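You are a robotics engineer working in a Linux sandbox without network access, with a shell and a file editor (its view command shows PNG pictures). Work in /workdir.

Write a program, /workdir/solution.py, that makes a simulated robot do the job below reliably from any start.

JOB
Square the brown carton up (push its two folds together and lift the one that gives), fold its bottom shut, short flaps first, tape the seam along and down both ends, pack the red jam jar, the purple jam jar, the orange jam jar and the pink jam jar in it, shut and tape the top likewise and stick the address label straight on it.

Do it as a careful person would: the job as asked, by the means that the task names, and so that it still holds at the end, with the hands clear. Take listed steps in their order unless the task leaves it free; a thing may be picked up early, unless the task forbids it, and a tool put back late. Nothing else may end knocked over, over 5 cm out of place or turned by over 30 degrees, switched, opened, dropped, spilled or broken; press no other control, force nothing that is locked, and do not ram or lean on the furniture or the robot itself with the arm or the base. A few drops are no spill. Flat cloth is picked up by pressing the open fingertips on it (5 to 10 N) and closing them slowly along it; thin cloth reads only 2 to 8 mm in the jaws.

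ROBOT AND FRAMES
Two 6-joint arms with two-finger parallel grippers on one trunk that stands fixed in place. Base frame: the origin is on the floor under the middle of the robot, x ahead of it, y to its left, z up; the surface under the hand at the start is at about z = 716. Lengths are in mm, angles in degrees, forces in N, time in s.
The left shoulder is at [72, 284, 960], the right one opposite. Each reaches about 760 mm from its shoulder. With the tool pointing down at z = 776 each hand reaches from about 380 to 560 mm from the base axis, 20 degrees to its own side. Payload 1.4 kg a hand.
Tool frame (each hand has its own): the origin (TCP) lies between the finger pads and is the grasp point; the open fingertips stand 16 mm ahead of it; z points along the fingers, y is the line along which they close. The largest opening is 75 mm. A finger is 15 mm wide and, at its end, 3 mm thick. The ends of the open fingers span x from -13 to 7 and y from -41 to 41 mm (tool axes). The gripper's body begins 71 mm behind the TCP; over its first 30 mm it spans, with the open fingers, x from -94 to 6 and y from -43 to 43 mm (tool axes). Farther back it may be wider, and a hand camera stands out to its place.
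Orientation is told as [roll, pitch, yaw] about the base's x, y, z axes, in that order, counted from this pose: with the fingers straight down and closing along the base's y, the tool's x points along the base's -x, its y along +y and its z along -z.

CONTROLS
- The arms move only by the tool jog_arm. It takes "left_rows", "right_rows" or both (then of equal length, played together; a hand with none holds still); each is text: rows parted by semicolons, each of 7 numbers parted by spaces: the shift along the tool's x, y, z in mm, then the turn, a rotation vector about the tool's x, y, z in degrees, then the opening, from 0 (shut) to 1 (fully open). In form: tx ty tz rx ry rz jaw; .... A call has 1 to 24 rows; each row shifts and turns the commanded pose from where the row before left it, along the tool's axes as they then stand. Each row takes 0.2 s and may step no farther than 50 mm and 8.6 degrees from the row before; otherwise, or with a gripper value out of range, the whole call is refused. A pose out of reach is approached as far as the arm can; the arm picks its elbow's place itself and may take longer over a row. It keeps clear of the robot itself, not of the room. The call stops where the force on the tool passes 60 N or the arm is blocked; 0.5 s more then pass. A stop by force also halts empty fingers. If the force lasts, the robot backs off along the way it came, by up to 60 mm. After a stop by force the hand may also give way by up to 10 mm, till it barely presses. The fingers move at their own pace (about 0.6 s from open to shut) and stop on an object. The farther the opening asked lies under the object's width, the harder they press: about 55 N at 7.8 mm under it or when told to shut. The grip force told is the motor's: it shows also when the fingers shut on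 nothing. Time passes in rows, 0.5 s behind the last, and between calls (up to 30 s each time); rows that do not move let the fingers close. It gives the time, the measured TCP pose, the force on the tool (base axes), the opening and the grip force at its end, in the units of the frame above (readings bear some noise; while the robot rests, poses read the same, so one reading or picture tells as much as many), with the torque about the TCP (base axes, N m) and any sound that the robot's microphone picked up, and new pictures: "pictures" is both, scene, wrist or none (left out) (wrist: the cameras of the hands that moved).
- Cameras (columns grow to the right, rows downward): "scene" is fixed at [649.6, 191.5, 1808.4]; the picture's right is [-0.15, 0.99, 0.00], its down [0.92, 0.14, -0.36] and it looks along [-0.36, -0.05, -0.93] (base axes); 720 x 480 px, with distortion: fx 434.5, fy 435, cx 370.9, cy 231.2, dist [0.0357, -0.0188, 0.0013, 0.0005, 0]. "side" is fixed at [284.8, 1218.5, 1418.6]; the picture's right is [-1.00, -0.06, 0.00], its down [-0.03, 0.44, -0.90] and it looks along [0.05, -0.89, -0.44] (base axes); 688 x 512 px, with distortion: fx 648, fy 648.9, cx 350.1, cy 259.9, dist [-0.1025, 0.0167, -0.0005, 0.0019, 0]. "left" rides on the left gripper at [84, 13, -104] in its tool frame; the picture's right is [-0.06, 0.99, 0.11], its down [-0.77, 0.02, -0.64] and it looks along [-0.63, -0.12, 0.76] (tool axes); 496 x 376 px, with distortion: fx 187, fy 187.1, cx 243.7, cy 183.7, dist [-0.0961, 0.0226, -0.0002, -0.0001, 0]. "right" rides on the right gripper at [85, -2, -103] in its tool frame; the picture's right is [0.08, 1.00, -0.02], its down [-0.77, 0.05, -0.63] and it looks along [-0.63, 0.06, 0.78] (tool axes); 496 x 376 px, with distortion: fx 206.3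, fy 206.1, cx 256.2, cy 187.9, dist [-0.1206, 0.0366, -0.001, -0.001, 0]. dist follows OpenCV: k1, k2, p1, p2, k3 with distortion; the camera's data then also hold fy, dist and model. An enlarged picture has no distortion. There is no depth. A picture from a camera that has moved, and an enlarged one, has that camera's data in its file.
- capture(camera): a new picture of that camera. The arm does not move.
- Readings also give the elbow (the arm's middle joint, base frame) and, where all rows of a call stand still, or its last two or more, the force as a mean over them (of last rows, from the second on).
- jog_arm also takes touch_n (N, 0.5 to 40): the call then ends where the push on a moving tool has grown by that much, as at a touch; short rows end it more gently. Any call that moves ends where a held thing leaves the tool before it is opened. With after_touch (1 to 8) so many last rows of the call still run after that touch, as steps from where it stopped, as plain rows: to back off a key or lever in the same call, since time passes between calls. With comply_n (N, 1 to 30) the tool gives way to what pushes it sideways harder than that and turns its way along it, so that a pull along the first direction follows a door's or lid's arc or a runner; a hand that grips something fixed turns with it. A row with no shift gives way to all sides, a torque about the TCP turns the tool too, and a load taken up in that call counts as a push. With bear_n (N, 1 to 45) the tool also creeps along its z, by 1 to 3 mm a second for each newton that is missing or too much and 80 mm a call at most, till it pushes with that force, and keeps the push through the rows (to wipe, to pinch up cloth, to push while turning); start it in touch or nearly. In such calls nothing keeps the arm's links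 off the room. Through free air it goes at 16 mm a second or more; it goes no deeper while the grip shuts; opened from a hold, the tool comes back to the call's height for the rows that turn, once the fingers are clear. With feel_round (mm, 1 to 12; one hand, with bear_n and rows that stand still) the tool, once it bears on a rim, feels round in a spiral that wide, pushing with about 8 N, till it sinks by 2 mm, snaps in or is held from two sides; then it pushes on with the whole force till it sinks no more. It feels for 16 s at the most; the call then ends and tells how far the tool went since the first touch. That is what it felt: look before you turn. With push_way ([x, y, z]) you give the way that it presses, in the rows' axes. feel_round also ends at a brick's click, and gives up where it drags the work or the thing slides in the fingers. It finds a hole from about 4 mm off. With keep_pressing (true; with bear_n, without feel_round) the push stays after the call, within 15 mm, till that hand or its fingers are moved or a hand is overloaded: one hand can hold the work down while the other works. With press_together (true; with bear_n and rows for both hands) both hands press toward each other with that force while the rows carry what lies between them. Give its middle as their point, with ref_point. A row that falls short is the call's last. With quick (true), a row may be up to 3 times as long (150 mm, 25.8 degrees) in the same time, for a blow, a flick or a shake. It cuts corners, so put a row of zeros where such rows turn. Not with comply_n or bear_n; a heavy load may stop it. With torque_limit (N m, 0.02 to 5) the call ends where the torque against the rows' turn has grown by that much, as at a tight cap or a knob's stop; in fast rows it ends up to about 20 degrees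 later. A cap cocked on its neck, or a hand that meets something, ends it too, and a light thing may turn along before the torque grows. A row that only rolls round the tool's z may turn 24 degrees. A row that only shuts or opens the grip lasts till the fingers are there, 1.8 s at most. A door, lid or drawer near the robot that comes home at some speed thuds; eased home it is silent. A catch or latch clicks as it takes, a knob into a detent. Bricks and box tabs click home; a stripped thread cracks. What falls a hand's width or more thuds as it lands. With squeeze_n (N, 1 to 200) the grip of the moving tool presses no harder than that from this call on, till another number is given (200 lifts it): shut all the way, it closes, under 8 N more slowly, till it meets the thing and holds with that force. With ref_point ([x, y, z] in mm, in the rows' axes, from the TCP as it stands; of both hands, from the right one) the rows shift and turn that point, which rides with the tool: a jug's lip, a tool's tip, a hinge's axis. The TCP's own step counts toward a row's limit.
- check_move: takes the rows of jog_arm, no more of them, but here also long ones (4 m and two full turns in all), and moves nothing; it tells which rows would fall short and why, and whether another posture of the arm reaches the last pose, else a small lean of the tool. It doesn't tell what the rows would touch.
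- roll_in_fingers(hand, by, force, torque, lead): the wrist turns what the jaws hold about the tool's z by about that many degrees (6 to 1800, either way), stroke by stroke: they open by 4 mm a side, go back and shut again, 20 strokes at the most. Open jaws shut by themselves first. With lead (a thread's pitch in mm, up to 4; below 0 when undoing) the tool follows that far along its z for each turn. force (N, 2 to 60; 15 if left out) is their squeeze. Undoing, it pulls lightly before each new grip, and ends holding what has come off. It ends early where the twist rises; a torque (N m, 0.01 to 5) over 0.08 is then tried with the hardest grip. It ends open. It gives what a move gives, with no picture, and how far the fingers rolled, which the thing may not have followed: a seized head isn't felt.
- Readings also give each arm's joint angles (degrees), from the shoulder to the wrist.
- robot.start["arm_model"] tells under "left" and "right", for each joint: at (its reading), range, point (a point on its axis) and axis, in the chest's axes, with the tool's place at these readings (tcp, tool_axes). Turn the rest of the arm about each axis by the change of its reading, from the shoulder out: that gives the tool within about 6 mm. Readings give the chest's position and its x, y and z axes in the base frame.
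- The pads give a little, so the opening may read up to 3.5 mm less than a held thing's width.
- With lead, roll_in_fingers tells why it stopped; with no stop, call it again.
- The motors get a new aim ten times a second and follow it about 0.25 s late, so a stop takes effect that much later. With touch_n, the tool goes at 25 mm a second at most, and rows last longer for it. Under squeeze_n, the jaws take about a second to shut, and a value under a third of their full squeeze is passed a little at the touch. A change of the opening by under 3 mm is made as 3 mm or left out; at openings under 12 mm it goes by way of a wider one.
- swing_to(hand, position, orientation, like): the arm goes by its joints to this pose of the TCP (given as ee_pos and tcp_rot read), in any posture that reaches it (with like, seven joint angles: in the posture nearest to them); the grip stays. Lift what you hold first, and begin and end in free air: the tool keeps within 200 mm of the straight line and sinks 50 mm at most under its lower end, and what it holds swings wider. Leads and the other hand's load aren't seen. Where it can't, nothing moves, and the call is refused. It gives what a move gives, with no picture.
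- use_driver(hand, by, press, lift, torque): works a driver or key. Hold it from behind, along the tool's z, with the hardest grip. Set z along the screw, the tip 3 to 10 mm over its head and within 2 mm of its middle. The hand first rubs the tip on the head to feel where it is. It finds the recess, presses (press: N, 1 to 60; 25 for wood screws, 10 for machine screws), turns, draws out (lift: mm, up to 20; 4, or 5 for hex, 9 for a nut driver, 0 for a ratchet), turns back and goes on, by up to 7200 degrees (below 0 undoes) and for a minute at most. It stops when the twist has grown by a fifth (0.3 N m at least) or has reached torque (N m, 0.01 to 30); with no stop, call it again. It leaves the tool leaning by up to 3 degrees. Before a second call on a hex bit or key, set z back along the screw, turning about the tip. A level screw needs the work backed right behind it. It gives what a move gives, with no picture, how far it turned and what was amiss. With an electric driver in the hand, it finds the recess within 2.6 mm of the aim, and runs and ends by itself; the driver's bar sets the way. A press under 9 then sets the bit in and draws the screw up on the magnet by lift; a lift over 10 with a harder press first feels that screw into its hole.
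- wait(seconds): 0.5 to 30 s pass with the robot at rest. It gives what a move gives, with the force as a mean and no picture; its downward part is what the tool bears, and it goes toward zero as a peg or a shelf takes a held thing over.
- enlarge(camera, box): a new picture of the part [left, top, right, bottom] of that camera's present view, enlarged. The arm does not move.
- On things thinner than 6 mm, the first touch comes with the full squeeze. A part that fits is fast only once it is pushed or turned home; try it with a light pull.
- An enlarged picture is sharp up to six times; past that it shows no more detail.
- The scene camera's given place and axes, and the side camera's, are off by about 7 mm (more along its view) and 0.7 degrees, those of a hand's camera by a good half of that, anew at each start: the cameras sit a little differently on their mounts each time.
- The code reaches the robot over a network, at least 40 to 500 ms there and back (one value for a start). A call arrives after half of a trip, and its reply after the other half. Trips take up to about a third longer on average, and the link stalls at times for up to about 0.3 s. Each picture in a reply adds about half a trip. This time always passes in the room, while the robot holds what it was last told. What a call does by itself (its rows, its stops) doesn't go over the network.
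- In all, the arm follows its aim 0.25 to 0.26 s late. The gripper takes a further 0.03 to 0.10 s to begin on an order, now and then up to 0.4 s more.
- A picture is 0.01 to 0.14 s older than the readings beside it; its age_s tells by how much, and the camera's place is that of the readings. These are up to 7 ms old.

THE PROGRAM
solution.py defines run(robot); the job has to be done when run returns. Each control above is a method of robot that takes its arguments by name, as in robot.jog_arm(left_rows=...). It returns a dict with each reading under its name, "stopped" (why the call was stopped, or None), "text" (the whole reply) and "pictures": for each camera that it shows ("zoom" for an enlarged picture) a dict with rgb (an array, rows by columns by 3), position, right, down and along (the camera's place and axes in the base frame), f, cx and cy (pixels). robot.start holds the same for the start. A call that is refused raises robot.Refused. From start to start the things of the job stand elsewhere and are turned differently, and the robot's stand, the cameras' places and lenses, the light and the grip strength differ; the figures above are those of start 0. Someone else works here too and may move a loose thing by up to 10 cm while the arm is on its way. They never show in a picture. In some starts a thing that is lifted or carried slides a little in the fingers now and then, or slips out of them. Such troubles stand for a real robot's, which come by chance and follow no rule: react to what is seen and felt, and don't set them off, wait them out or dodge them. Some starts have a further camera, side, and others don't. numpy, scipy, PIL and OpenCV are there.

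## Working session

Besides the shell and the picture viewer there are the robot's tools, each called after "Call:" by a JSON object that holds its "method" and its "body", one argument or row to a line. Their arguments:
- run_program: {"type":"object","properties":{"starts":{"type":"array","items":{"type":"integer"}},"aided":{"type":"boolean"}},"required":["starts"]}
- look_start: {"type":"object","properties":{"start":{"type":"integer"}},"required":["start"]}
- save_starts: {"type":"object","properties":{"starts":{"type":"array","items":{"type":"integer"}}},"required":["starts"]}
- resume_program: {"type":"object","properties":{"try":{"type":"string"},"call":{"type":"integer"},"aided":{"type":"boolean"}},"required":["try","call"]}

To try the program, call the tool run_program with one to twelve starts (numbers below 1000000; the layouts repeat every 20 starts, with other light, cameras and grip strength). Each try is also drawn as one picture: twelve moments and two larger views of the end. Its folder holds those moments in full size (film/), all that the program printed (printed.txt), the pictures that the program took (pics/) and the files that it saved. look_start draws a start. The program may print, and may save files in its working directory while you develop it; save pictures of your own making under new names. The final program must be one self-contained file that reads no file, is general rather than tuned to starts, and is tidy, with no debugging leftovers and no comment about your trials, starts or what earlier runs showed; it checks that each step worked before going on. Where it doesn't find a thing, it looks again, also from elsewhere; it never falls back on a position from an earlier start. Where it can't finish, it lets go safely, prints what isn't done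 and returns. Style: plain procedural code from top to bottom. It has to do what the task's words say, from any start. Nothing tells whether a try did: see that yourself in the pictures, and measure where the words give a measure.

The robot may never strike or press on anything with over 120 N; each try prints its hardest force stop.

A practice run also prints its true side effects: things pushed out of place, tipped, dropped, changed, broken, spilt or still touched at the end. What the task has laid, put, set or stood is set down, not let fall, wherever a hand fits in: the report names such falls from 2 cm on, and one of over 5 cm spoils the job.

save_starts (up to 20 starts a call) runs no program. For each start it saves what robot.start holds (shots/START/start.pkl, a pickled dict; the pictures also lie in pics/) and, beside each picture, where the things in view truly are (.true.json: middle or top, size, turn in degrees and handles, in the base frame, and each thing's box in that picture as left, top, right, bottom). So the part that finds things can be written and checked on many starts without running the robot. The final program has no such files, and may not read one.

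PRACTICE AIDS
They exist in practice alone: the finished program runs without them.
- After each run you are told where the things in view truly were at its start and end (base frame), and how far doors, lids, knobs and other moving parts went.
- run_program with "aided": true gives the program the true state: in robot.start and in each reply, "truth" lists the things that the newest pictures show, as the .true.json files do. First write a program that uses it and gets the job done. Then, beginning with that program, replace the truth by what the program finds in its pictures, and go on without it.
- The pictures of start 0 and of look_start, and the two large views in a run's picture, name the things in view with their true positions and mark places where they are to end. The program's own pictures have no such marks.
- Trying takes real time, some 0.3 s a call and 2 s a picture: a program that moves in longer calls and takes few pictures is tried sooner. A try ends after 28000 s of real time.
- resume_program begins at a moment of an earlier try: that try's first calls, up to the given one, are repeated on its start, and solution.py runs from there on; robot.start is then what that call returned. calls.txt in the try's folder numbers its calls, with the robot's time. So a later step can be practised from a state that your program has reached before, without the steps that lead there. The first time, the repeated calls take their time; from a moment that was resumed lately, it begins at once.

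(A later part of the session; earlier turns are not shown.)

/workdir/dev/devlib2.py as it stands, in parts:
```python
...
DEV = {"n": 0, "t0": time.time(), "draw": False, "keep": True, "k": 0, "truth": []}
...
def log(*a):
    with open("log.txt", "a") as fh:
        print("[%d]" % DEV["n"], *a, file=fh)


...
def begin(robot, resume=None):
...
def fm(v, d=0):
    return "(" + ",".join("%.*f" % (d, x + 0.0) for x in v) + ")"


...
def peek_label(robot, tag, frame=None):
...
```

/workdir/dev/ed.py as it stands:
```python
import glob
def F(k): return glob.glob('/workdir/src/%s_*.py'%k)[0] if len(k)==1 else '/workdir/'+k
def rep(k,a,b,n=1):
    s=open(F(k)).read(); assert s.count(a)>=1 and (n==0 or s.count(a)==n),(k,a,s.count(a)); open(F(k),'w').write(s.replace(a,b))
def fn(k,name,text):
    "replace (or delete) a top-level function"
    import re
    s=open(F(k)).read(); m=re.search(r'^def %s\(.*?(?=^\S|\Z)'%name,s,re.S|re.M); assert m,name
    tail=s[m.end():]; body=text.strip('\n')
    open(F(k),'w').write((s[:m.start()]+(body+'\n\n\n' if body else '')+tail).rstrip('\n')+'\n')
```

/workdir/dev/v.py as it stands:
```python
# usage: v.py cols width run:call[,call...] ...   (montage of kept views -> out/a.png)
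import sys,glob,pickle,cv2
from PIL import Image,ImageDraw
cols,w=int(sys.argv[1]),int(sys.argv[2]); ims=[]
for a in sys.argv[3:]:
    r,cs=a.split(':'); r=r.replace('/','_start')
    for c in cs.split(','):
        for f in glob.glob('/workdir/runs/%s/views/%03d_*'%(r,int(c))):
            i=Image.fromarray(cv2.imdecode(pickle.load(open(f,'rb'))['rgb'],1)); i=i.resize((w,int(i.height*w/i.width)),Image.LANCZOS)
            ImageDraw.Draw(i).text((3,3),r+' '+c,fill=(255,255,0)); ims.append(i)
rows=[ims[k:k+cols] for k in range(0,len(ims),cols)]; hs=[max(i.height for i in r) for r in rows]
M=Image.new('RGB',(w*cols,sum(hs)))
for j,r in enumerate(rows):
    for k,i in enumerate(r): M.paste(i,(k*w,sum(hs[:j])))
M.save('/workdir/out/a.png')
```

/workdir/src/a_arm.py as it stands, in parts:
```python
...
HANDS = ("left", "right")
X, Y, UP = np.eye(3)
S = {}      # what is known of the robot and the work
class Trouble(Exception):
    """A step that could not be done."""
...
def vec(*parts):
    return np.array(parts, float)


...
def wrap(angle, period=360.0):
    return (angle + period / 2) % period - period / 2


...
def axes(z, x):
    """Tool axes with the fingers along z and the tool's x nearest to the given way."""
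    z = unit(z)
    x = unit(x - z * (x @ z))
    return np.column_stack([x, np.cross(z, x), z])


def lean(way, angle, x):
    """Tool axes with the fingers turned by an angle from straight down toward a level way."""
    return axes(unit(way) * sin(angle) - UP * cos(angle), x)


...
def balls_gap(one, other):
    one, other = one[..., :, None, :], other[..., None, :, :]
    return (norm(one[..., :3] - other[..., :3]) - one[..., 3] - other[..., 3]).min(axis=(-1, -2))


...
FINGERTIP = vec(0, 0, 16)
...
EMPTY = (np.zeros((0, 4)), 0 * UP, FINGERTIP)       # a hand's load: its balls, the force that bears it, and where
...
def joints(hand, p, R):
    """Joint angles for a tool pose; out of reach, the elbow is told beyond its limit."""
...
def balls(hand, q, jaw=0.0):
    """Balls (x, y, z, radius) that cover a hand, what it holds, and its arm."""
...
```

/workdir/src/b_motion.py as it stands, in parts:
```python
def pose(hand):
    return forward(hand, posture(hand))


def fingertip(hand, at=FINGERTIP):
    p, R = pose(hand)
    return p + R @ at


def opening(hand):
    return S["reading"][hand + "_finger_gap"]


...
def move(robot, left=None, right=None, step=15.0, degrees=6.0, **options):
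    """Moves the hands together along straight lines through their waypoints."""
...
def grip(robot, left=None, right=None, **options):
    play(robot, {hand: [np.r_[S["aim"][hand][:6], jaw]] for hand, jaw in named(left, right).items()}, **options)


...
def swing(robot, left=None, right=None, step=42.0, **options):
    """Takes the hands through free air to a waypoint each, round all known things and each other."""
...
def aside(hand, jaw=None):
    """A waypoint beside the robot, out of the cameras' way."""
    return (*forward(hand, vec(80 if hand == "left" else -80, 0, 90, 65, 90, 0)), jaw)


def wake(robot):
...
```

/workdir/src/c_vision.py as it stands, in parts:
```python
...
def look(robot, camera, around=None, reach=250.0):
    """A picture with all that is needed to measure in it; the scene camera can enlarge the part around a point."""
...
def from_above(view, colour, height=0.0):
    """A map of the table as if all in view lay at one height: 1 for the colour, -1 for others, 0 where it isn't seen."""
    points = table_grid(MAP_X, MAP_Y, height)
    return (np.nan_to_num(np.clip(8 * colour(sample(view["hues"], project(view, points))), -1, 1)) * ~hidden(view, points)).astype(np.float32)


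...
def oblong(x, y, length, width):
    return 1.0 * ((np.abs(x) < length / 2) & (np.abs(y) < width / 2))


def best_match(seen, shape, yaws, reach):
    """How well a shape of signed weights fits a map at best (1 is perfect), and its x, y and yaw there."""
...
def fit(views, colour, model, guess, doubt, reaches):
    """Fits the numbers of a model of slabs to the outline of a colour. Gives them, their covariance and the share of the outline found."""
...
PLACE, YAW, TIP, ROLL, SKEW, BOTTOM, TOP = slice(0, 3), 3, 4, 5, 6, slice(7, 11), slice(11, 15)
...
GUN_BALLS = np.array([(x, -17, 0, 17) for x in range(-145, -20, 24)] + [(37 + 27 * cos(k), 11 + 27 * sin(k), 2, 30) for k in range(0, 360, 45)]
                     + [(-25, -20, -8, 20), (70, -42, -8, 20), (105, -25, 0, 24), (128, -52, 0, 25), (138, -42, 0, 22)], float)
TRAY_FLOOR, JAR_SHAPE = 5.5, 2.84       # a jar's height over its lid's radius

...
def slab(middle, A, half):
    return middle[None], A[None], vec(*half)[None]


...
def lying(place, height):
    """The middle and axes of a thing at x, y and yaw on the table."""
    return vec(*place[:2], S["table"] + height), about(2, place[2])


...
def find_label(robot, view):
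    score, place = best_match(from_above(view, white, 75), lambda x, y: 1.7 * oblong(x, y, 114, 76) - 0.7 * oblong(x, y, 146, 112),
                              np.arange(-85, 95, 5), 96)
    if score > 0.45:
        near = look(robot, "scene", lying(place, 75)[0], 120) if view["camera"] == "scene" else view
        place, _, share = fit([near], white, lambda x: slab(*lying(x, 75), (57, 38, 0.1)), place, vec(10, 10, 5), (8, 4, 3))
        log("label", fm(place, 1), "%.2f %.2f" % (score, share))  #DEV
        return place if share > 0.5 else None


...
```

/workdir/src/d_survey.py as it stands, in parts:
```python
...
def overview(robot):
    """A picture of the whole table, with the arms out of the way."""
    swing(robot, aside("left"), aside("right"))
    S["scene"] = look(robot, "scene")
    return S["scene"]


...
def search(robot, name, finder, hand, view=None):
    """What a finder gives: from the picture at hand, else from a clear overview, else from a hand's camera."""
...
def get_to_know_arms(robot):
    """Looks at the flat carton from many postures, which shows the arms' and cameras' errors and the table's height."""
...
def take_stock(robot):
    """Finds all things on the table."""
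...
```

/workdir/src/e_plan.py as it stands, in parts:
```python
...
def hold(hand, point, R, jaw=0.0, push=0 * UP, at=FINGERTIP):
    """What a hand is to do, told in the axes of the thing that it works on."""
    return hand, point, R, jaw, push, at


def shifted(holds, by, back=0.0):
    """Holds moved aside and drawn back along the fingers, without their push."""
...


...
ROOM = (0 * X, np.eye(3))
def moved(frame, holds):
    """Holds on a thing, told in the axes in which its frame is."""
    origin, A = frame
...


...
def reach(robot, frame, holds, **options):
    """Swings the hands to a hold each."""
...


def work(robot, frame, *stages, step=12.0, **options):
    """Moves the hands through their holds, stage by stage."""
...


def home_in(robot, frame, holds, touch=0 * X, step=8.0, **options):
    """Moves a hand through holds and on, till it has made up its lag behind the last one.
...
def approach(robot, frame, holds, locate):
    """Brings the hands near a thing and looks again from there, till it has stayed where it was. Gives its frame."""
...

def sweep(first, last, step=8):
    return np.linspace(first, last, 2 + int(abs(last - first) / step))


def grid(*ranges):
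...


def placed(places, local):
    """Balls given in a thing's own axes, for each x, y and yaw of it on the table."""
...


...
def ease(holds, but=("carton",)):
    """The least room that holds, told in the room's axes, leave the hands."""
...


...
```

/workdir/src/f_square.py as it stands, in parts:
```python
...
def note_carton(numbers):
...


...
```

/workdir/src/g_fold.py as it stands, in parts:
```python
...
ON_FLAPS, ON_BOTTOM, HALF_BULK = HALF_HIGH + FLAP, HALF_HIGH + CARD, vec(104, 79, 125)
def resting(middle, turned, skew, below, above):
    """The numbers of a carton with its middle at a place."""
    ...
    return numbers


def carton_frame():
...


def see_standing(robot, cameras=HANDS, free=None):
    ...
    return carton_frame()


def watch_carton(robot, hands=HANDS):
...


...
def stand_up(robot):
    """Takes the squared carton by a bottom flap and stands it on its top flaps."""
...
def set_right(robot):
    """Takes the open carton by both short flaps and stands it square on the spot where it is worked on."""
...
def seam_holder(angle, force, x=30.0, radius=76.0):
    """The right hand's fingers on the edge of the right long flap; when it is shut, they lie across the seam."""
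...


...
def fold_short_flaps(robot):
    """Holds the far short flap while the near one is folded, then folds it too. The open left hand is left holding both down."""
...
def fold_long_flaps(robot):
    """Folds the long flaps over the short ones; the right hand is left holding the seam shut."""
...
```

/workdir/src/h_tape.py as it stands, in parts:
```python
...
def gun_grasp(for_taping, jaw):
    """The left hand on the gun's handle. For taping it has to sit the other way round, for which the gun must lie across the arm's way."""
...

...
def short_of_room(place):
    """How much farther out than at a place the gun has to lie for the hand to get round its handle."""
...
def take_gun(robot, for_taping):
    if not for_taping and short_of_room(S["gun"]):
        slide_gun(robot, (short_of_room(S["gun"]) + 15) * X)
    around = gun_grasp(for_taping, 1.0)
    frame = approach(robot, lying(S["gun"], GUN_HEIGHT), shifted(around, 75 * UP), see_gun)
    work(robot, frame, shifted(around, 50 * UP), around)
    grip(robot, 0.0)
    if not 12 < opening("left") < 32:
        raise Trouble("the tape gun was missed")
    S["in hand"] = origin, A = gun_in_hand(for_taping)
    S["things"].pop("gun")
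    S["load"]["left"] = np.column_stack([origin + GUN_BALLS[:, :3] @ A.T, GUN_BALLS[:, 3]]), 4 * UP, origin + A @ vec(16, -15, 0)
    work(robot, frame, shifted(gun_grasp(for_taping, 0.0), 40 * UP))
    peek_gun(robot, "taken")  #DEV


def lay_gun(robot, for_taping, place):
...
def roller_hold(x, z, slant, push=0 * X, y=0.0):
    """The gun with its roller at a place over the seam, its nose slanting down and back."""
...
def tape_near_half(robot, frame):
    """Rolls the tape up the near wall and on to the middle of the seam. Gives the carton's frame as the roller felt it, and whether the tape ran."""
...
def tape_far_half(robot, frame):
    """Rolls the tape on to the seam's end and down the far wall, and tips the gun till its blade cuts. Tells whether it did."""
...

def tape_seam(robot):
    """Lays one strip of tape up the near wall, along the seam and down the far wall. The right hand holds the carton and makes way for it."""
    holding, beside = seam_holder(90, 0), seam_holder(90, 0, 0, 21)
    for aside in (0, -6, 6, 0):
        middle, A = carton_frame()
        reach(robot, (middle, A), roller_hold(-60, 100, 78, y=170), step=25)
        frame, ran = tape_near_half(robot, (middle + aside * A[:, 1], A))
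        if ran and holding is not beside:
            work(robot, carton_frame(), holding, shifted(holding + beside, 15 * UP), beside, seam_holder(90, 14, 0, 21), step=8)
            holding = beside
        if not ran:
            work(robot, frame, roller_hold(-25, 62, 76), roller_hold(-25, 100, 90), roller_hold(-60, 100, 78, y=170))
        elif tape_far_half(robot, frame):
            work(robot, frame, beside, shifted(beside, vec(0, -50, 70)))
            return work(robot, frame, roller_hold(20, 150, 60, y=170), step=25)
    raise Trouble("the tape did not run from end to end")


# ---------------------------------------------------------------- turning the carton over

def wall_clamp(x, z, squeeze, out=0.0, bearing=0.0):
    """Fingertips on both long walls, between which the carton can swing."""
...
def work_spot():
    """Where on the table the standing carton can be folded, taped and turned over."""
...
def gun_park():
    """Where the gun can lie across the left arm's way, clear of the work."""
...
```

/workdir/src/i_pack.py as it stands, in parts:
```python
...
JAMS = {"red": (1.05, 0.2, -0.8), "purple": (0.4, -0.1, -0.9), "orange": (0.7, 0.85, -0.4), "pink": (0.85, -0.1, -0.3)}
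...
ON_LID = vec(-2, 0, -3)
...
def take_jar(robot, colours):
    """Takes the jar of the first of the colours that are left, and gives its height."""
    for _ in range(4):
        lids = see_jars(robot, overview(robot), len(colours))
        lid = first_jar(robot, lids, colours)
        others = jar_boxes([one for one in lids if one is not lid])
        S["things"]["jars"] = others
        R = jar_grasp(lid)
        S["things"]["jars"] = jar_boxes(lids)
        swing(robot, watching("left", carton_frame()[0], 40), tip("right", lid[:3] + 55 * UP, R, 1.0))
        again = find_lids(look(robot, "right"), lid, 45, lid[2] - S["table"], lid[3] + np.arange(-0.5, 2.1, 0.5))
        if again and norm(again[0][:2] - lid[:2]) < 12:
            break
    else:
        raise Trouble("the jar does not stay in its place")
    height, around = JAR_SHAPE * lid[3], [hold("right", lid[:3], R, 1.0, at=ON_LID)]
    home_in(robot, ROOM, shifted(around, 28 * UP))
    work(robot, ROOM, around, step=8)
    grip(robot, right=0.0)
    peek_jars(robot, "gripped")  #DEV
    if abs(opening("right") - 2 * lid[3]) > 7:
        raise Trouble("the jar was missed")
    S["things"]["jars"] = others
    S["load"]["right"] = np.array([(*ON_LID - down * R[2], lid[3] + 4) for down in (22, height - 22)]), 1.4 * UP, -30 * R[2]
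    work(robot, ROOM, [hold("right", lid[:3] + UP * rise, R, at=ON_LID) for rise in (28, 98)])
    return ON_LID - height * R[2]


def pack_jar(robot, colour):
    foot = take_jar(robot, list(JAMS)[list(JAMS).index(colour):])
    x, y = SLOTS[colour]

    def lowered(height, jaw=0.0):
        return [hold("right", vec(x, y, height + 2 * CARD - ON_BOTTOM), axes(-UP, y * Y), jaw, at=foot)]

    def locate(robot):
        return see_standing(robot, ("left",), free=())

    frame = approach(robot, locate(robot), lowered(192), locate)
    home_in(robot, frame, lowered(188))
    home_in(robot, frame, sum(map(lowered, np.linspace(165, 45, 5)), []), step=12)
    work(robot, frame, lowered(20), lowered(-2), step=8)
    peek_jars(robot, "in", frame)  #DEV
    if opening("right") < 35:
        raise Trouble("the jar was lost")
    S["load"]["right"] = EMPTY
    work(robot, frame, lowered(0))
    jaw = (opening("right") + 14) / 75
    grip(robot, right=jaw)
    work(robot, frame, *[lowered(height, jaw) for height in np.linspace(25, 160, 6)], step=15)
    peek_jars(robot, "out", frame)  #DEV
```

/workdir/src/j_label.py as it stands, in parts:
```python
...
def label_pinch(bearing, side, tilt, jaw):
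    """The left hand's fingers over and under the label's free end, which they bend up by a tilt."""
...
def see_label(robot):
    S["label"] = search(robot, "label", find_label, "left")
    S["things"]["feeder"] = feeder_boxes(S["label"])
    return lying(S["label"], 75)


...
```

```bash
cd /workdir && cat > /tmp/e.py <<'E'
exec(open('/workdir/dev/ed.py').read())
fn('j','label_laying','''
def label_taking(bearing, side, tilt):
    """The pinch as it comes to the label, and as it peels it off."""
    around = label_pinch(bearing, side, tilt, 0.6)
    peeling = [shifted(label_pinch(bearing, side, max(tilt, least), 0.0), vec(x, 0, z))[0] for x, z, least in ((6, 45, 30), (25, 125, 45))]
    return shifted(around, 10 * UP, 35) + shifted(around, 0, 25) + around + peeling


def label_laying(bearing, side, tilt):
    """The pinch as it comes down with the label's hanging end first, and as it leaves."""
    pinch, freed = (label_pinch(bearing, side, tilt, jaw) for jaw in (0.0, 0.15))
    landing = [shifted(pinch, vec(x, 0, z))[0] for x, z in ((40, 115), (40, 72), (18, 48), (6, 24), (1, 7))]
    return landing + shifted(freed, 7 * UP, 30) + shifted(freed, 70 * UP, 35)
''')
fn('j','label_presser','''
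def label_presser(x, force, y=21.0):
    """The right hand's fingertips on the label, told in the carton's axes."""
    return [hold("right", vec(x, y, ON_BOTTOM), lean(vec(0.6, 1, 0), 35, -X), 0.0, -UP * force)]
''')
fn('j','label_spot','''
def label_spot(end):
    """Where the label goes, with its free end toward the robot (1) or away from it (-1)."""
    middle, A = carton_frame()
    return middle + A @ vec(0, 26, ON_BOTTOM), A * (end, end, 1)
''')
fn('j','label_grasp','''
def label_grasp():
    """The holds for taking and for laying the label that leave most room, and which way round it is laid."""
    def taking(bearing, side, tilt):
        holds = label_taking(bearing, side, tilt)
        return min(ease(moved(lying(S["label"], 75), holds), ("feeder",)), 20) - tilt / 4, holds, tilt

    def laying(bearing, side, tilt, end):
        holds = label_laying(bearing, side, tilt)
        pair = moved(label_spot(end), holds[-2:-1]) + moved(carton_frame(), label_presser(30 * end, 0))
        gap = balls_gap(*[balls(hand, joints(hand, point - R @ at, R)) for hand, point, R, _, _, at in pair])
        return min(ease(moved(label_spot(end), holds)), gap - 10, 20) - tilt / 4, holds, end, tilt

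    options = [(max((taking(*grasp, tilt) for tilt in (14, 20, 26, 32, 38)), key=lambda one: one[0]),
                max((laying(*grasp, *way) for way in grid((34, 42, 50, 58), (1, -1))), key=lambda one: one[0]), grasp)
               for grasp in grid(np.arange(-60, 70, 10), (1, -1))]
    take, lay, grasp = max(options, key=lambda option: option[0][0] + option[1][0] - abs(option[2][0]) / 15)
    log("label grasp", fm(grasp), "take %d: %.0f" % (take[2], take[0] + take[2] / 4), "lay", fm(lay[2:]), "%.0f" % (lay[0] + lay[3] / 4))  #DEV
    return take[1], *lay[1:3]
''')
fn('j','stick_label','''
def stick_label(robot):
    """Peels the label off by its free end, lays it along the seam and dabs it down."""
    watch_carton(robot)
    see_standing(robot)
    overview(robot)
    frame = see_label(robot)
    taking, laying, end = label_grasp()
    frame = approach(robot, frame, taking[:1], see_label)
    home_in(robot, frame, taking[1:2])
    work(robot, frame, taking[2:3], step=8)
    grip(robot, 0.0)
    peek_label(robot, "shut")  #DEV
    work(robot, frame, taking[3:], step=5)
    peek_label(robot, "up")  #DEV
    _, _, R, *_, at = laying[0]
    S["load"]["left"] = np.array([(*at + middle @ R, 45) for middle in (vec(20, 0, -20), vec(40, 0, -55))]), *EMPTY[1:]
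    frame = approach(robot, label_spot(end), laying[:1], lambda robot: see_standing(robot, ()) and label_spot(end))
    home_in(robot, frame, laying[:1])
    peek_label(robot, "over", frame)  #DEV
    work(robot, frame, laying[1:-2], step=6)
    S["load"]["left"] = EMPTY
    peek_label(robot, "laid", frame)  #DEV
    reach(robot, carton_frame(), shifted(label_presser(30 * end, 0), 50 * UP))
    work(robot, carton_frame(), label_presser(30 * end, 0), label_presser(30 * end, 6), step=8)
    grip(robot, 0.15)
    work(robot, frame, laying[-2:], step=6)
    peek_label(robot, "back", frame)  #DEV
    swing(robot, aside("left"))
    work(robot, carton_frame(), label_presser(30 * end, 0), shifted(label_presser(30 * end, 0), 20 * UP), step=8)
    for x in end * vec(50, 10, -15, -35, -50):
        hover = shifted(label_presser(x, 0), 20 * UP)
        work(robot, carton_frame(), hover, label_presser(x, 0), label_presser(x, 6), label_presser(x, 0), hover, step=8)
    work(robot, carton_frame(), shifted(hover, 50 * UP))
    overview(robot)
    peek_label(robot, "done", frame)  #DEV
''')
E
python3 /tmp/e.py; ./mk; dev/dr /tmp/t.txt 300
```

```text
0 3s [0](400,0,36) (303,418,3) [2]label grasp (-60,-1) take 14: -19 lay (1,50) 19 [2]~lean l 9 [6]~lean l 39 [6]!! LIMIT left 24 / 29 [  75.6   30.2  125.    90.1  142.4 -118.1]
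1 2s [0](410,-40,24) (539,337,21) [2]label grasp (-40,-1) take 26: 20 lay (1,34) 20
2 2s [0](430,10,28) (544,506,-25) [2]label grasp (40,1) take 20: 19 lay (-1,42) 20
3 2s [0](390,-40,32) (367,366,-13) [2]label grasp (20,1) take 38: 3 lay (-1,58) 20 [2]~lean l 15 [3]~lean l 16 [4]~lean l 14 [6]~lean l 8
4 2s [0](400,10,28) (431,411,-6) [2]label grasp (50,1) take 38: 14 lay (-1,34) 20
5 2s [0](410,60,28) (461,517,1) [2]label grasp (50,1) take 38: 20 lay (-1,34) 20
6 2s [0](420,30,28) (501,516,-15) [2]label grasp (40,1) take 32: 20 lay (-1,42) 20
7 2s [0](410,-30,24) (479,345,-14) [2]label grasp (60,1) take 32: 20 lay (-1,34) 20
8 2s [0](400,10,28) (415,452,14) [2]label grasp (40,1) take 32: 20 lay (-1,42) 20
9 2s [0](420,30,28) (484,435,19) [2]label grasp (30,1) take 26: 20 lay (-1,50) 20
10 2s [0](400,130,32) (368,557,39) [2]label grasp (30,1) take 32: 20 lay (-1,58) 20
11 2s [0](380,-50,36) (374,346,-3) [2]label grasp (40,1) take 38: 10 lay (-1,34) 20 [2]~lean l 14 [3]~lean l 14 [4]~lean l 10
12 2s [0](410,-40,24) (443,337,-8) [2]label grasp (50,1) take 38: 20 lay (-1,34) 20
13 2s [0](390,50,36) (363,433,7) [2]label grasp (50,1) take 38: 11 lay (-1,34) 20 [2]~lean l 12 [3]~lean l 12
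14 2s [0](430,-20,28) (542,397,-30) [2]label grasp (40,1) take 32: 20 lay (-1,34) 20
15 2s [0](430,-40,28) (539,456,-5) [2]label grasp (40,1) take 32: 20 lay (-1,34) 20
16 2s [0](420,-40,28) (551,402,-19) [2]label grasp (40,1) take 32: 20 lay (-1,34) 20
17 2s [0](410,-30,24) (364,360,-24) [2]label grasp (-40,1) take 26: 16 lay (1,34) -1 [8]~lean l 11 [10]~lean l 11 [11]~lean l 15 [15]~lean l 17
18 2s [0](400,20,28) (492,430,31) [2]label grasp (-40,-1) take 32: 20 lay (1,42) 20
19 2s [0](430,90,28) (444,558,-1) [2]label grasp (30,1) take 32: 20 lay (-1,58) 20
```

```bash
cd /workdir && sed -i 's/for tilt in (14, 20, 26, 32, 38))/for tilt in range(14, 70, 6))/' src/j_label.py; ./mk; python3 dev/dry2.py "$(cat /tmp/t.txt)" "(0,3,4,11,13,17)" | cut -c1-250; dev/rs 077/8 512 'stick_label(robot)
look(robot,"scene",carton_frame()[0],180)'
```

```text
0 3s [0](400,0,36) (303,418,3) [2]label grasp (30,1) take 68: 8 lay (-1,34) 20
3 3s [0](390,-40,32) (367,366,-13) [2]label grasp (30,1) take 62: 20 lay (-1,34) 20
4 2s [0](400,10,28) (431,411,-6) [2]label grasp (40,1) take 50: 20 lay (-1,34) 20
11 2s [0](380,-50,36) (374,346,-3) [2]label grasp (40,1) take 50: 20 lay (-1,34) 20
13 3s [0](390,50,36) (363,433,7) [2]label grasp (40,1) take 50: 19 lay (-1,34) 20
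17 2s [0](410,-30,24) (364,360,-24) [2]label grasp (40,1) take 68: 19 lay (-1,42) 20
```

Call:
{"method": "resume_program", "body": {
  "try": "077_start8",
  "call": 512,
  "aided": true
}}

```text
start 8: the program ran to its end; ended at 1072 s after 42 calls; force stops 0; side effects: none; picture: runs/079_start8/film.png
truly, at the start (base frame, mm): brown carton middle [490.0, 56.0, 728.0], turned -92.0 degrees; jam jar middle [404.0, -410.0, 764.0], turned 81.0 degrees; brown carton inside top [448.0, 58.0, 805.0], turned -92.0 degrees; jam jar middle [425.0, -314.0, 764.0], turned 14.0 degrees; jam jar middle [522.0, -363.0, 764.0], turned -23.0 degrees; jam jar middle [469.0, -422.0, 764.0], turned -18.0 degrees; address label middle [417.0, 453.0, 802.0], turned -76.0 degrees; hand towel middle [326.0, -770.0, 887.0], its own corners [[190.0, -1007.0, 887.0], [488.0, -983.0, 887.0], [457.0, -541.0, 887.0], [159.0, -565.0, 887.0]], 100% lying open; soap bar drawer middle [352.0, -704.0, 782.0], slid to 0.0 (shut 0.0, open 270.0); label feeder middle [442.0, 459.0, 764.0], turned -76.0 degrees; red tape gun middle [457.0, 305.0, 755.0], turned -5.0 degrees; jar tray middle [469.0, -369.0, 733.0], turned -112.0 degrees; brown carton left bottom flap middle [408.0, 84.0, 735.0], turned to 0.0 degrees (shut 90.0, open 0.0)
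truly, at the end (base frame, mm): brown carton middle [355.0, 96.0, 776.0], turned 28.0 degrees; address label middle [376.0, 55.0, 828.0], turned 117.0 degrees; hand towel middle [326.0, -770.0, 887.0], its own corners [[190.0, -1007.0, 887.0], [488.0, -983.0, 887.0], [457.0, -541.0, 887.0], [159.0, -565.0, 887.0]], 100% lying open; soap bar drawer middle [352.0, -704.0, 782.0], slid to 0.0 (shut 0.0, open 270.0)
truly, parts that move: soap bar drawer slides from 0 (shut) to 270 (open) mm: 0 at the start, 0 to 0 on the way, 0 at the end; brown carton left bottom flap turns from 90 (shut) to 0 (open) degrees: 0 at the start, 0 to 89.6 on the way, 89.6 at the end; brown carton right top flap turns from 90 (shut) to 0 (open) degrees: 90 at the start, 89.7 to 90 on the way, 89.7 at the end; brown carton back top flap turns from 90 (shut) to 0 (open) degrees: 89.1 at the start, 89 to 89.4 on the way, 89.4 at the end; brown carton front top flap turns from 90 (shut) to 0 (open) degrees: 90.3 at the start, 90 to 90.3 on the way, 90 at the end; brown carton left top flap turns from 90 (shut) to 0 (open) degrees: 90 at the start, 89.7 to 90 on the way, 89.7 at the end; brown carton right wall turns from 90 (shut) to 0 (open) degrees: 89.7 at the start, 89.7 to 89.7 on the way, 89.7 at the end; brown carton back wall turns from 90 (shut) to 0 (open) degrees: 90.3 at the start, 90.3 to 90.3 on the way, 90.3 at the end
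calls 554 real 623
```

```bash
cd /workdir && dev/l 079 450 8 | cut -c1-170; python3 dev/v.py 4 420 079/8:$(grep "@ " runs/079_start8/log.txt | sed 's/\[\([0-9]*\)\].*/\1/' | paste -sd,)
```

```text
== 8
[516] see 3 (358,95,779) y28 sk90 (90,90,90,90)(90,90,90,90) (0.92) sd0.7 ERR (2,1,0) y0 t-1 r0 sk1 (1,_,1,0)(0,0,1,0)
[520] label (414.1,450.9,14.0) 0.94 1.00
[520] label grasp (40,1) take 32: 20 lay (-1,42) 20
[523] label (414.1,450.9,14.0) 0.81 1.00
[524]    lag (0,-2,0)
[527] @ shut (419,453,811) y0 t0 [801.0, 821.0] L(382,432,88) F(0,0,-2) g0 R(111,-628,316) F(1,-1,-1) g0
[530] @ up (422,453,894) y0 t54 [848.0, 939.0] L(404,436,203) F(-2,-2,2) g0 R(111,-628,316) F(1,-1,-1) g0
[533] see 1 (356,95,779) y28 t91 r0 sk90 (90,90,90,90)(90,90,90,90) (0.99) sd1.3 ERR (0,1,0) y1 sk0 (1,_,1,_)(0,0,1,0)
[534]    lag (1,3,1)
[535] @ over (25,-4,85) y0 t53 [871.0, 959.0] L(374,64,223) F(0,-1,0) g0 R(111,-628,316) F(1,-1,-1) g0
[537] @ laid (7,-2,12) y-1 t1 [828.0, 855.0] L(406,80,119) F(0,-1,0) g0 R(111,-628,316) F(1,-1,-1) g0
[542] @ back (1,-3,-1) y-1 t1 [828.0, 830.0] L(414,111,193) F(1,0,1) g11 R(355,30,108) F(0,2,-8) g0
[553] @ done (1,-6,-2) y-1 t1 [826.0, 830.0] L(108,628,306) F(0,-1,2) g11 R(112,-631,314) F(0,0,0) g0
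```

```bash
cd /workdir && python3 dev/v.py 4 420 079/8:527,530,535,537,542,554
```

```text
(no output)
```

View /workdir/out/a.png

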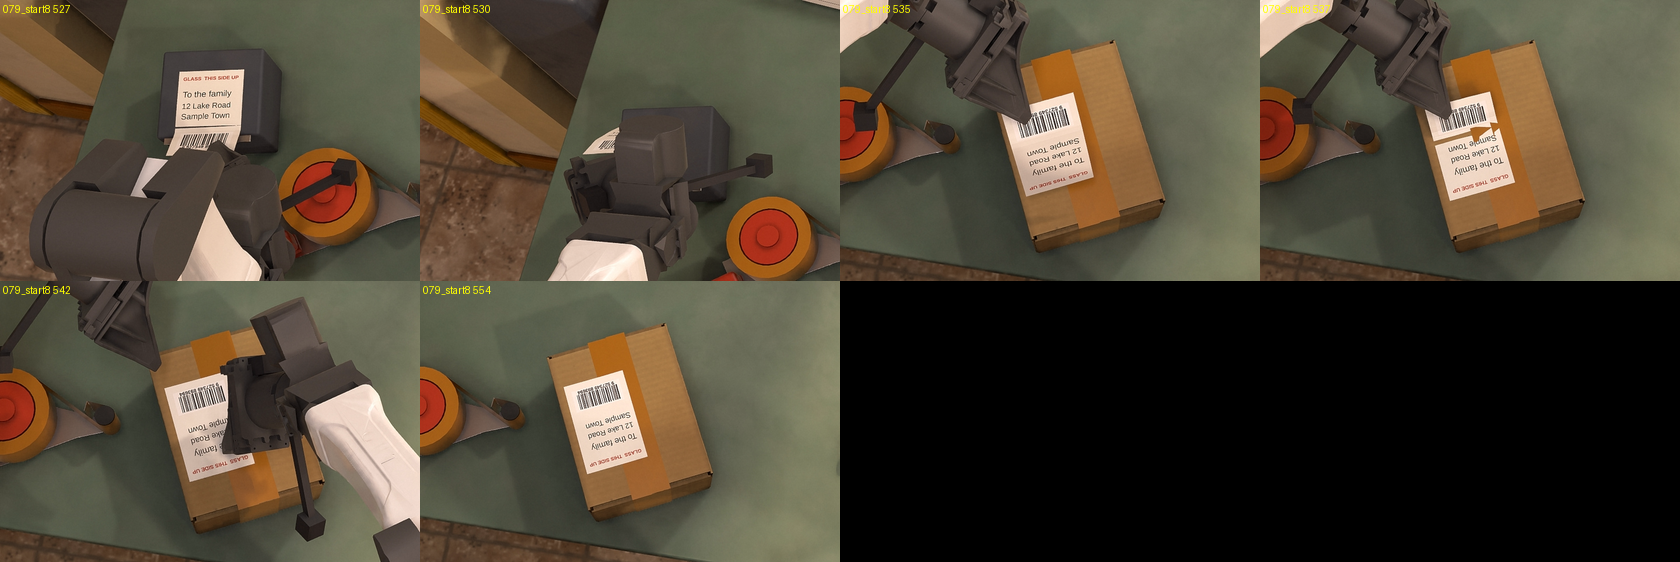

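```bash
cd /workdir && cat > /tmp/e.py <<'E'
exec(open('/workdir/dev/ed.py').read())
fn('c','find_label','''
def find_label(robot, view, height=FEEDER_HEIGHT):
    score, place = best_match(from_above(view, white, height), lambda x, y: 1.7 * oblong(x, y, 114, 76) - 0.7 * oblong(x, y, 146, 112),
                              np.arange(-85, 95, 5), 96)
    if score > 0.45:
        near = look(robot, "scene", lying(place, height)[0], 120) if view["camera"] == "scene" else view
        place, _, share = fit([near], white, lambda x: slab(*lying(x, height), (57, 38, 0.1)), place, vec(10, 10, 5), (8, 4, 3))
        log("label", fm(place, 1), "%.2f %.2f" % (score, share))  #DEV
        return place if share > 0.5 else None
''')
rep('c','TRAY_FLOOR, JAR_SHAPE = 5.5, 2.84 ','FEEDER_HEIGHT, TRAY_FLOOR = 75.0, 5.5\nJAR_SHAPE = 2.84 ')
rep('c','lying(place, 75)','lying(place, FEEDER_HEIGHT)')
rep('j','"label"], 75)','"label"], FEEDER_HEIGHT)',0)
rep('j','vec(0, 26, ON_BOTTOM)','vec(0, 22, ON_BOTTOM)')
rep('j','''def label_presser(x, force, y=21.0):''','def label_presser(x, force):')
rep('j','vec(x, y, ON_BOTTOM)','vec(x, 20, ON_BOTTOM)')
rep('j','''    overview(robot)
    peek_label(robot, "done", frame)  #DEV
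''','''    check_label(robot)
''')
rep('j','def stick_label(robot):','''def check_label(robot):
    view, (middle, A) = overview(robot), see_standing(robot, (), HANDS)
    peek_label(robot, "done", (middle, A))  #DEV
    place = search(robot, "label", lambda robot, view: find_label(robot, view, 2 * ON_BOTTOM), "left", view)
    corners = (placed(place, grid((-57, 57), (-38, 38), [0], [0]))[:, :3] - middle) @ A
    if (np.abs(corners) > HALF_BULK).any() or abs(wrap(place[2] - S["carton"][YAW], 180)) > 8:
        raise Trouble("the label is not straight on the carton")


def stick_label(robot):''')

rep('e','def sweep(','''def take_up(frame, holds, spheres, weight=0.0, middle=FINGERTIP):
    """Notes what a hand has taken with a hold: its balls and middle in the tool's axes, and where it can be put back."""
    hand = holds[0][0]
    S["load"][hand], S["taken"][hand] = (spheres, weight * UP, middle), moved(frame, holds)


def let_loose(hand):
    S["load"][hand] = EMPTY
    S["taken"].pop(hand, None)


def sweep(''')
rep('b','aim={})','aim={}, taken={})')
rep('h','''    S["load"]["left"] = np.column_stack([origin + GUN_BALLS[:, :3] @ A.T, GUN_BALLS[:, 3]]), 4 * UP, origin + A @ vec(16, -15, 0)
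''','''    take_up(frame, gun_grasp(for_taping, 0.0), np.column_stack([origin + GUN_BALLS[:, :3] @ A.T, GUN_BALLS[:, 3]]), 4, origin + A @ vec(16, -15, 0))
''')
rep('h','S["load"]["left"] = EMPTY','let_loose("left")')
rep('j','S["load"]["left"] = EMPTY','let_loose("left")')
rep('j','''S["load"]["left"] = np.array([(*at + middle @ R, 45) for middle in (vec(20, 0, -20), vec(40, 0, -55))]), *EMPTY[1:]''',
 '''take_up(frame, laying[-3:-2], np.array([(*at + middle @ R, 45) for middle in (vec(20, 0, -20), vec(40, 0, -55))]))''')
rep('i','S["load"]["right"] = EMPTY','let_loose("right")')
rep('i','''S["load"]["right"] = np.array([(*ON_LID - down * R[2], lid[3] + 4) for down in (22, height - 22)]), 1.4 * UP, -30 * R[2]''',
 '''take_up(ROOM, [hold("right", lid[:3], R, at=ON_LID)], np.array([(*ON_LID - down * R[2], lid[3] + 4) for down in (22, height - 22)]), 1.4, -30 * R[2])''')
fn('h','tape_seam','''
def tape_seam(robot):
    """Lays one strip of tape up the near wall, along the seam and down the far wall. The right hand holds the carton and makes way for it."""
    holding, beside, (middle, A) = seam_holder(90, 0), seam_holder(90, 0, 0, 21), carton_frame()
    for off in (0, -7, 7, 0):
        take_gun(robot, True)
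        reach(robot, (middle, A), roller_hold(-60, 100, 78, y=170), step=25)
        frame, ran = tape_near_half(robot, (middle + off * A[:, 1], A))
        if ran and holding is not beside:
            work(robot, (middle, A), holding, shifted(holding + beside, 15 * UP), beside, seam_holder(90, 14, 0, 21), step=8)
            holding = beside
        if ran:
            ran = tape_far_half(robot, frame)
            work(robot, frame, roller_hold(20, 150, 60, y=170), step=25)
        else:
            work(robot, frame, roller_hold(-25, 62, 76), roller_hold(-25, 100, 90), roller_hold(-60, 100, 78, y=170))
        lay_gun(robot, True, S["park"])
        if ran:
            return work(robot, frame, beside, shifted(beside, vec(0, -50, 70)))
    raise Trouble("the tape did not run from end to end")
''')
E
python3 /tmp/e.py; cat > src/k_job.py <<'E'


# ---------------------------------------------------------------- the job

def look_round(robot):
    get_to_know_arms(robot)
    take_stock(robot)
    note_carton(S["carton"])


def stand_carton(robot):
    S["spot"], most = work_spot()
    log("spot", fm(S["spot"]), round(most))  #DEV
    stand_up(robot)


def ready_gun(robot):
    """Lays the gun so that it can be taken for taping."""
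    set_right(robot)
    S["things"]["zone"] = [(*lying(S["spot"] - (0, 0, 6), 100), vec(125, 100, 100))]
    S["park"], most = gun_park()
    log("park", fm(S["park"]), round(most))  #DEV
    del S["things"]["zone"]
    S.setdefault("gun's home", S["gun"] + min(short_of_room(S["gun"]), 35) * X)
    take_gun(robot, False)
    lay_gun(robot, False, S["park"])


def shut_and_tape(robot):
    set_right(robot)
    fold_short_flaps(robot)
    fold_long_flaps(robot)
    tape_seam(robot)
    watch_carton(robot)
    see_standing(robot)
    if S["carton"][TOP].min() < 80:
        raise Trouble("the flaps are not shut")


def return_gun(robot):
    take_gun(robot, False)
    lay_gun(robot, False, S["gun's home"])


def let_go(robot):
    """Eases the hands off what they press on, puts back what they carry, and takes them out of the way."""
    for hand in HANDS:
        try:
            move(robot, **{hand: (*pose(hand), None)}, or_less=True)
            if hand in S["taken"]:
                work(robot, ROOM, [hold(hand, fingertip(hand) + 60 * UP, pose(hand)[1])], or_less=True)
                reach(robot, ROOM, shifted(S["taken"][hand], 40 * UP), step=22)
                work(robot, ROOM, S["taken"][hand], step=8, or_less=True)
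                let_loose(hand)
            free = [hold(hand, fingertip(hand), pose(hand)[1], min(opening(hand) / 75 + 0.25, 1.0))]
            work(robot, ROOM, free, free, free, shifted(free, 40 * UP, 30), shifted(free, 100 * UP, 30), or_less=True)
        except (Trouble, robot.Refused) as trouble:
            print("The %s hand could not be cleared: %s" % (hand, trouble))


STEPS = [("find the things", look_round),
         ("square the carton up", square_up),
         ("stand the carton up", stand_carton),
         ("lay the tape gun ready", ready_gun),
         ("shut and tape the bottom", shut_and_tape),
         ("turn the carton over", turn_over),
         ("set the carton straight", set_right),
         *[("pack the %s jam jar" % colour, lambda robot, colour=colour: pack_jar(robot, colour)) for colour in JAMS],
         ("shut and tape the top", shut_and_tape),
         ("put the tape gun back", return_gun),
         ("stick the label on", stick_label)]


def run(robot):
    robot = begin(robot)  #DEV
    wake(robot)
    for k, (name, step) in enumerate(STEPS):
        log("=====", k, name, round(time.time() - DEV["t0"]))  #DEV
        for _ in range(DEV.get("tries", 1)):
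            try:
                step(robot)
                break
            except (Trouble, robot.Refused) as trouble:
                print("Could not %s: %s." % (name, trouble))
                log("TROUBLE", trouble, where(trouble))  #DEV
                let_go(robot)
        else:
            return print("Not done: %s." % ", ".join(name for name, _ in STEPS[k:]))
    print("The carton is packed, taped and labelled.")
    log("===== ALL DONE", round(time.time() - DEV["t0"]))  #DEV
E
cat >> dev/devlib2.py <<'E'


def where(e):
    import traceback
    return " ".join("%s:%d" % (f.name, f.lineno) for f in traceback.extract_tb(e.__traceback__)[1:])
E
./mk; cat > /tmp/t2.txt <<'E'
overview=lambda r: swing(r,aside("left"),aside("right"))
check_label=lambda r:None
tape_ran=lambda: S["heard"].append("snap") or True
S["taken"]={}
S["spot"],m=work_spot()
note_carton(resting(lying(S["spot"], ON_FLAPS)[0], (S["spot"][2], 90, 0), 90, 0, np.zeros(4)))
for st in (ready_gun,shut_and_tape,turn_over,shut_and_tape,return_gun,stick_label):
    LOG.append('|'+st.__name__[:5]); st(robot)
    if st is turn_over: S["things"].pop("jars")
LOG[:]=[re.sub(r'\d+ / \d+ |!! ','',l) for l in LOG if 'lag' not in l and 'label g' not in l]
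E
dev/dr /tmp/t2.txt 420
```

```text
0 5s |ready [1]park (280,180,-132) 30 [6]~lean l 14 [6]!! BEAM left 5 / 9 1 [8]~lean l 11 |shut_ [22]!! ARMS 5 / 16 -6 [24]off (-4,25,37) [27]!! ARMS 11 / 19 -5 [28]!! ARMS 0 / 31 -1 [43]lag (6,30,-43) TROUBLE the hand is held back [('shut_and_tape', 33), ('tape_seam', 122), ('tape_near_half', 86)]
1 4s |ready [1]park (424,276,-76) 30 |shut_ [17]!! ARMS 5 / 16 3 [19]off (-6,25,36) [22]!! ARMS 11 / 19 -6 [23]!! ARMS 0 / 31 -2 [38]lag (-1,29,-43) TROUBLE the hand is held back [('shut_and_tape', 33), ('tape_seam', 122), ('tape_near_half', 86)]
2 4s |ready [1]park (472,356,-60) 30 |shut_ [19]off (-6,25,36) [22]!! ARMS 11 / 19 -7 [23]!! ARMS 0 / 31 -2 [39]lag (-4,28,-41) TROUBLE the hand is held back [('shut_and_tape', 33), ('tape_seam', 122), ('tape_near_half', 86)]
3 4s |ready [1]park (536,260,80) 30 |shut_ [19]!! ARMS 5 / 16 -6 [21]off (-4,25,36) [24]!! ARMS 11 / 19 -6 [25]!! ARMS 0 / 31 -2 [41]lag (5,29,-45) TROUBLE the hand is held back [('shut_and_tape', 33), ('tape_seam', 122), ('tape_near_half', 86)]
4 4s |ready [1]park (312,292,-68) 30 |shut_ [17]!! ARMS 5 / 16 3 [19]off (-6,25,37) [22]!! ARMS 11 / 19 -5 [23]!! ARMS 0 / 31 -1 [39]lag (-0,29,-42) TROUBLE the hand is held back [('shut_and_tape', 33), ('tape_seam', 122), ('tape_near_half', 86)]
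5 4s |ready [1]park (392,372,-44) 30 |shut_ [19]off (-6,24,38) [22]!! ARMS 11 / 19 -4 [23]!! ARMS 0 / 31 0 [39]lag (-3,28,-39) TROUBLE the hand is held back [('shut_and_tape', 33), ('tape_seam', 122), ('tape_near_half', 86)]
6 4s |ready [1]park (440,356,-52) 30 |shut_ [19]off (-6,24,37) [22]!! ARMS 11 / 19 -6 [23]!! ARMS 0 / 31 -1 [39]lag (-3,28,-40) TROUBLE the hand is held back [('shut_and_tape', 33), ('tape_seam', 122), ('tape_near_half', 86)]
7 4s |ready [1]park (344,260,-68) 30 |shut_ [17]!! ARMS 5 / 16 4 [19]off (-6,25,36) [22]!! ARMS 11 / 19 -6 [23]!! ARMS 0 / 31 -1 [39]lag (-1,29,-42) TROUBLE the hand is held back [('shut_and_tape', 33), ('tape_seam', 122), ('tape_near_half', 86)]
8 4s |ready [1]park (344,308,-60) 30 |shut_ [19]off (-6,25,37) [22]!! ARMS 11 / 19 -6 [23]!! ARMS 0 / 31 -1 [39]lag (-3,28,-41) TROUBLE the hand is held back [('shut_and_tape', 33), ('tape_seam', 122), ('tape_near_half', 86)]
9 4s |ready [1]park (376,324,-76) 30 |shut_ [20]off (-6,25,37) [23]!! ARMS 11 / 19 -5 [24]!! ARMS 0 / 31 -1 [39]lag (-3,29,-40) TROUBLE the hand is held back [('shut_and_tape', 33), ('tape_seam', 122), ('tape_near_half', 86)]
10 4s |ready [1]park (312,420,-36) 30 |shut_ [19]off (-7,23,39) [21]off (-7,23,39) [23]off (-7,23,39) [31]!! ARMS 10 / 18 -1 [32]!! ARMS 0 / 31 4 [48]lag (-7,25,-35) [49]lag (-2,5,-6) [50]lag (-0,1,-1) [51]lag (-8,28,-35) TROUBLE the hand is held back [('shut_and_tape', 33), ('tape_seam', 122), ('tape_near_half', 87)]
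11 5s |ready [1]park (264,196,-84) 30 |shut_ [17]!! ARMS 5 / 16 -10 [19]off (-3,25,36) [20]~lean r 9 [22]!! ARMS 11 / 19 -6 [23]!! ARMS 0 / 32 -2 [39]lag (8,29,-45) TROUBLE the hand is held back [('shut_and_tape', 33), ('tape_seam', 122), ('tape_near_half', 86)]
12 4s |ready [1]park (328,244,-76) 30 |shut_ [17]!! ARMS 5 / 16 5 [19]off (-6,25,36) [22]!! ARMS 11 / 19 -6 [23]!! ARMS 0 / 31 -1 [38]lag (-2,29,-43) TROUBLE the hand is held back [('shut_and_tape', 33), ('tape_seam', 122), ('tape_near_half', 86)]
13 5s |ready [1]park (264,276,-84) 27 |shut_ [18]!! ARMS 5 / 16 1 [20]off (-5,25,38) [23]!! ARMS 14 / 19 -5 [24]!! ARMS 0 / 31 -2 [33]~lean l 10 [34]~lean l 10 [40]lag (2,30,-42) TROUBLE the hand is held back [('shut_and_tape', 33), ('tape_seam', 122), ('tape_near_half', 86)]
14 3s |ready [1]park (424,292,-68) 30 |shut_ [17]!! ARMS 5 / 16 3 [19]off (-5,25,36) [22]!! ARMS 11 / 19 -7 [23]!! ARMS 0 / 31 -2 [38]lag (-1,29,-43) TROUBLE the hand is held back [('shut_and_tape', 33), ('tape_seam', 122), ('tape_near_half', 86)]
15 3s |ready [1]park (456,324,-60) 30 |shut_ [17]!! ARMS 5 / 16 2 [19]off (-5,25,35) [22]!! ARMS 11 / 19 -7 [23]!! ARMS 0 / 31 -3 [38]lag (-1,30,-44) TROUBLE the hand is held back [('shut_and_tape', 33), ('tape_seam', 122), ('tape_near_half', 86)]
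16 3s |ready [1]park (424,276,-68) 30 |shut_ [17]!! ARMS 5 / 16 2 [19]off (-5,25,35) [22]!! ARMS 11 / 19 -7 [23]!! ARMS 0 / 31 -2 [39]lag (-1,30,-44) TROUBLE the hand is held back [('shut_and_tape', 33), ('tape_seam', 122), ('tape_near_half', 86)]
17 3s |ready [1]park (536,292,64) 30 |shut_ [17]!! ARMS 5 / 16 4 [19]off (-6,25,36) [22]!! ARMS 11 / 19 -6 [23]!! ARMS 0 / 31 -2 [38]lag (-2,29,-43) TROUBLE the hand is held back [('shut_and_tape', 33), ('tape_seam', 122), ('tape_near_half', 86)]
18 4s |ready [1]park (392,340,-60) 30 |shut_ [19]off (-6,25,37) [22]!! ARMS 11 / 19 -5 [23]!! ARMS 0 / 31 -1 [39]lag (-3,29,-41) TROUBLE the hand is held back [('shut_and_tape', 33), ('tape_seam', 122), ('tape_near_half', 86)]
19 4s |ready [1]park (408,404,-44) 30 |shut_ [19]off (-7,23,39) [21]off (-7,23,39) [23]off (-7,23,39) [31]!! ARMS 10 / 18 -3 [32]!! ARMS 0 / 31 3 [48]lag (-7,25,-36) [49]lag (-2,6,-6) [50]lag (-0,1,-1) [51]lag (-8,28,-36) TROUBLE the hand is held back [('shut_and_tape', 33), ('tape_seam', 122), ('tape_near_half', 87)]
```

```bash
cd /workdir && python3 - <<'E'
exec(open('/workdir/dev/ed.py').read())
rep('dev/dry2.py','LOG=[]\n','''LOG=[]
def home_in(robot,frame,holds,touch=0,step=8.0,**o): work(robot,frame,holds,step=step,**o); return frame
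''')
E
sed -i "s/'label g' not in l\]/'label g' not in l and 'off' not in l and 'park' not in l and not ('ARMS' in l and int(l.split()[-1])>-12)]/; s/st.__name__\[:5\]/st.__name__[:3]/" /tmp/t2.txt; dev/dr /tmp/t2.txt 260
```

```text
0 9s |rea [6]~lean l 14 [6]BEAM left 1 [8]~lean l 11 |shu |tur [64]~lean l 22 [68]~lean r 9 |shu |ret |sti
1 6s |rea |shu |tur |shu |ret |sti
2 7s |rea |shu |tur [64]~lean r 9 |shu |ret |sti
3 7s |rea |shu |tur [62]~lean l 18 [66]~lean r 8 |shu |ret |sti
4 7s |rea |shu |tur [60]~lean l 14 |shu |ret |sti
5 8s |rea |shu |tur [60]~lean l 16 |shu |ret |sti
6 8s |rea |shu |tur |shu |ret |sti
7 9s |rea |shu |tur [60]~lean l 8 |shu |ret |sti
8 8s |rea |shu |tur [60]~lean l 8 |shu |ret |sti
9 8s |rea |shu |tur |shu |ret |sti
10 8s |rea |shu [59]~lean l 8 |tur [69]~lean l 15 [70]BEAM left 1 [73]~lean r 8 |shu |ret |sti
11 8s |rea |shu [20]~lean r 9 [57]~lean r 8 |tur [60]~lean l 21 [64]~lean r 11 |shu |ret |sti
12 8s |rea |shu |tur |shu |ret |sti
13 9s |rea |shu [33]~lean l 10 [34]~lean l 10 |tur [62]~lean l 23 |shu [89]~lean l 10 [90]~lean l 10 |ret |sti
14 7s |rea |shu |tur [63]~lean r 9 |shu |ret |sti
15 7s |rea |shu |tur [63]~lean r 9 |shu |ret |sti
16 8s |rea |shu |tur |shu |ret |sti
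17 8s |rea |shu |tur |shu |ret |sti
18 8s |rea |shu |tur [60]~lean l 8 |shu |ret |sti
19 8s |rea |shu |tur [73]~lean r 8 |shu |ret |sti
```

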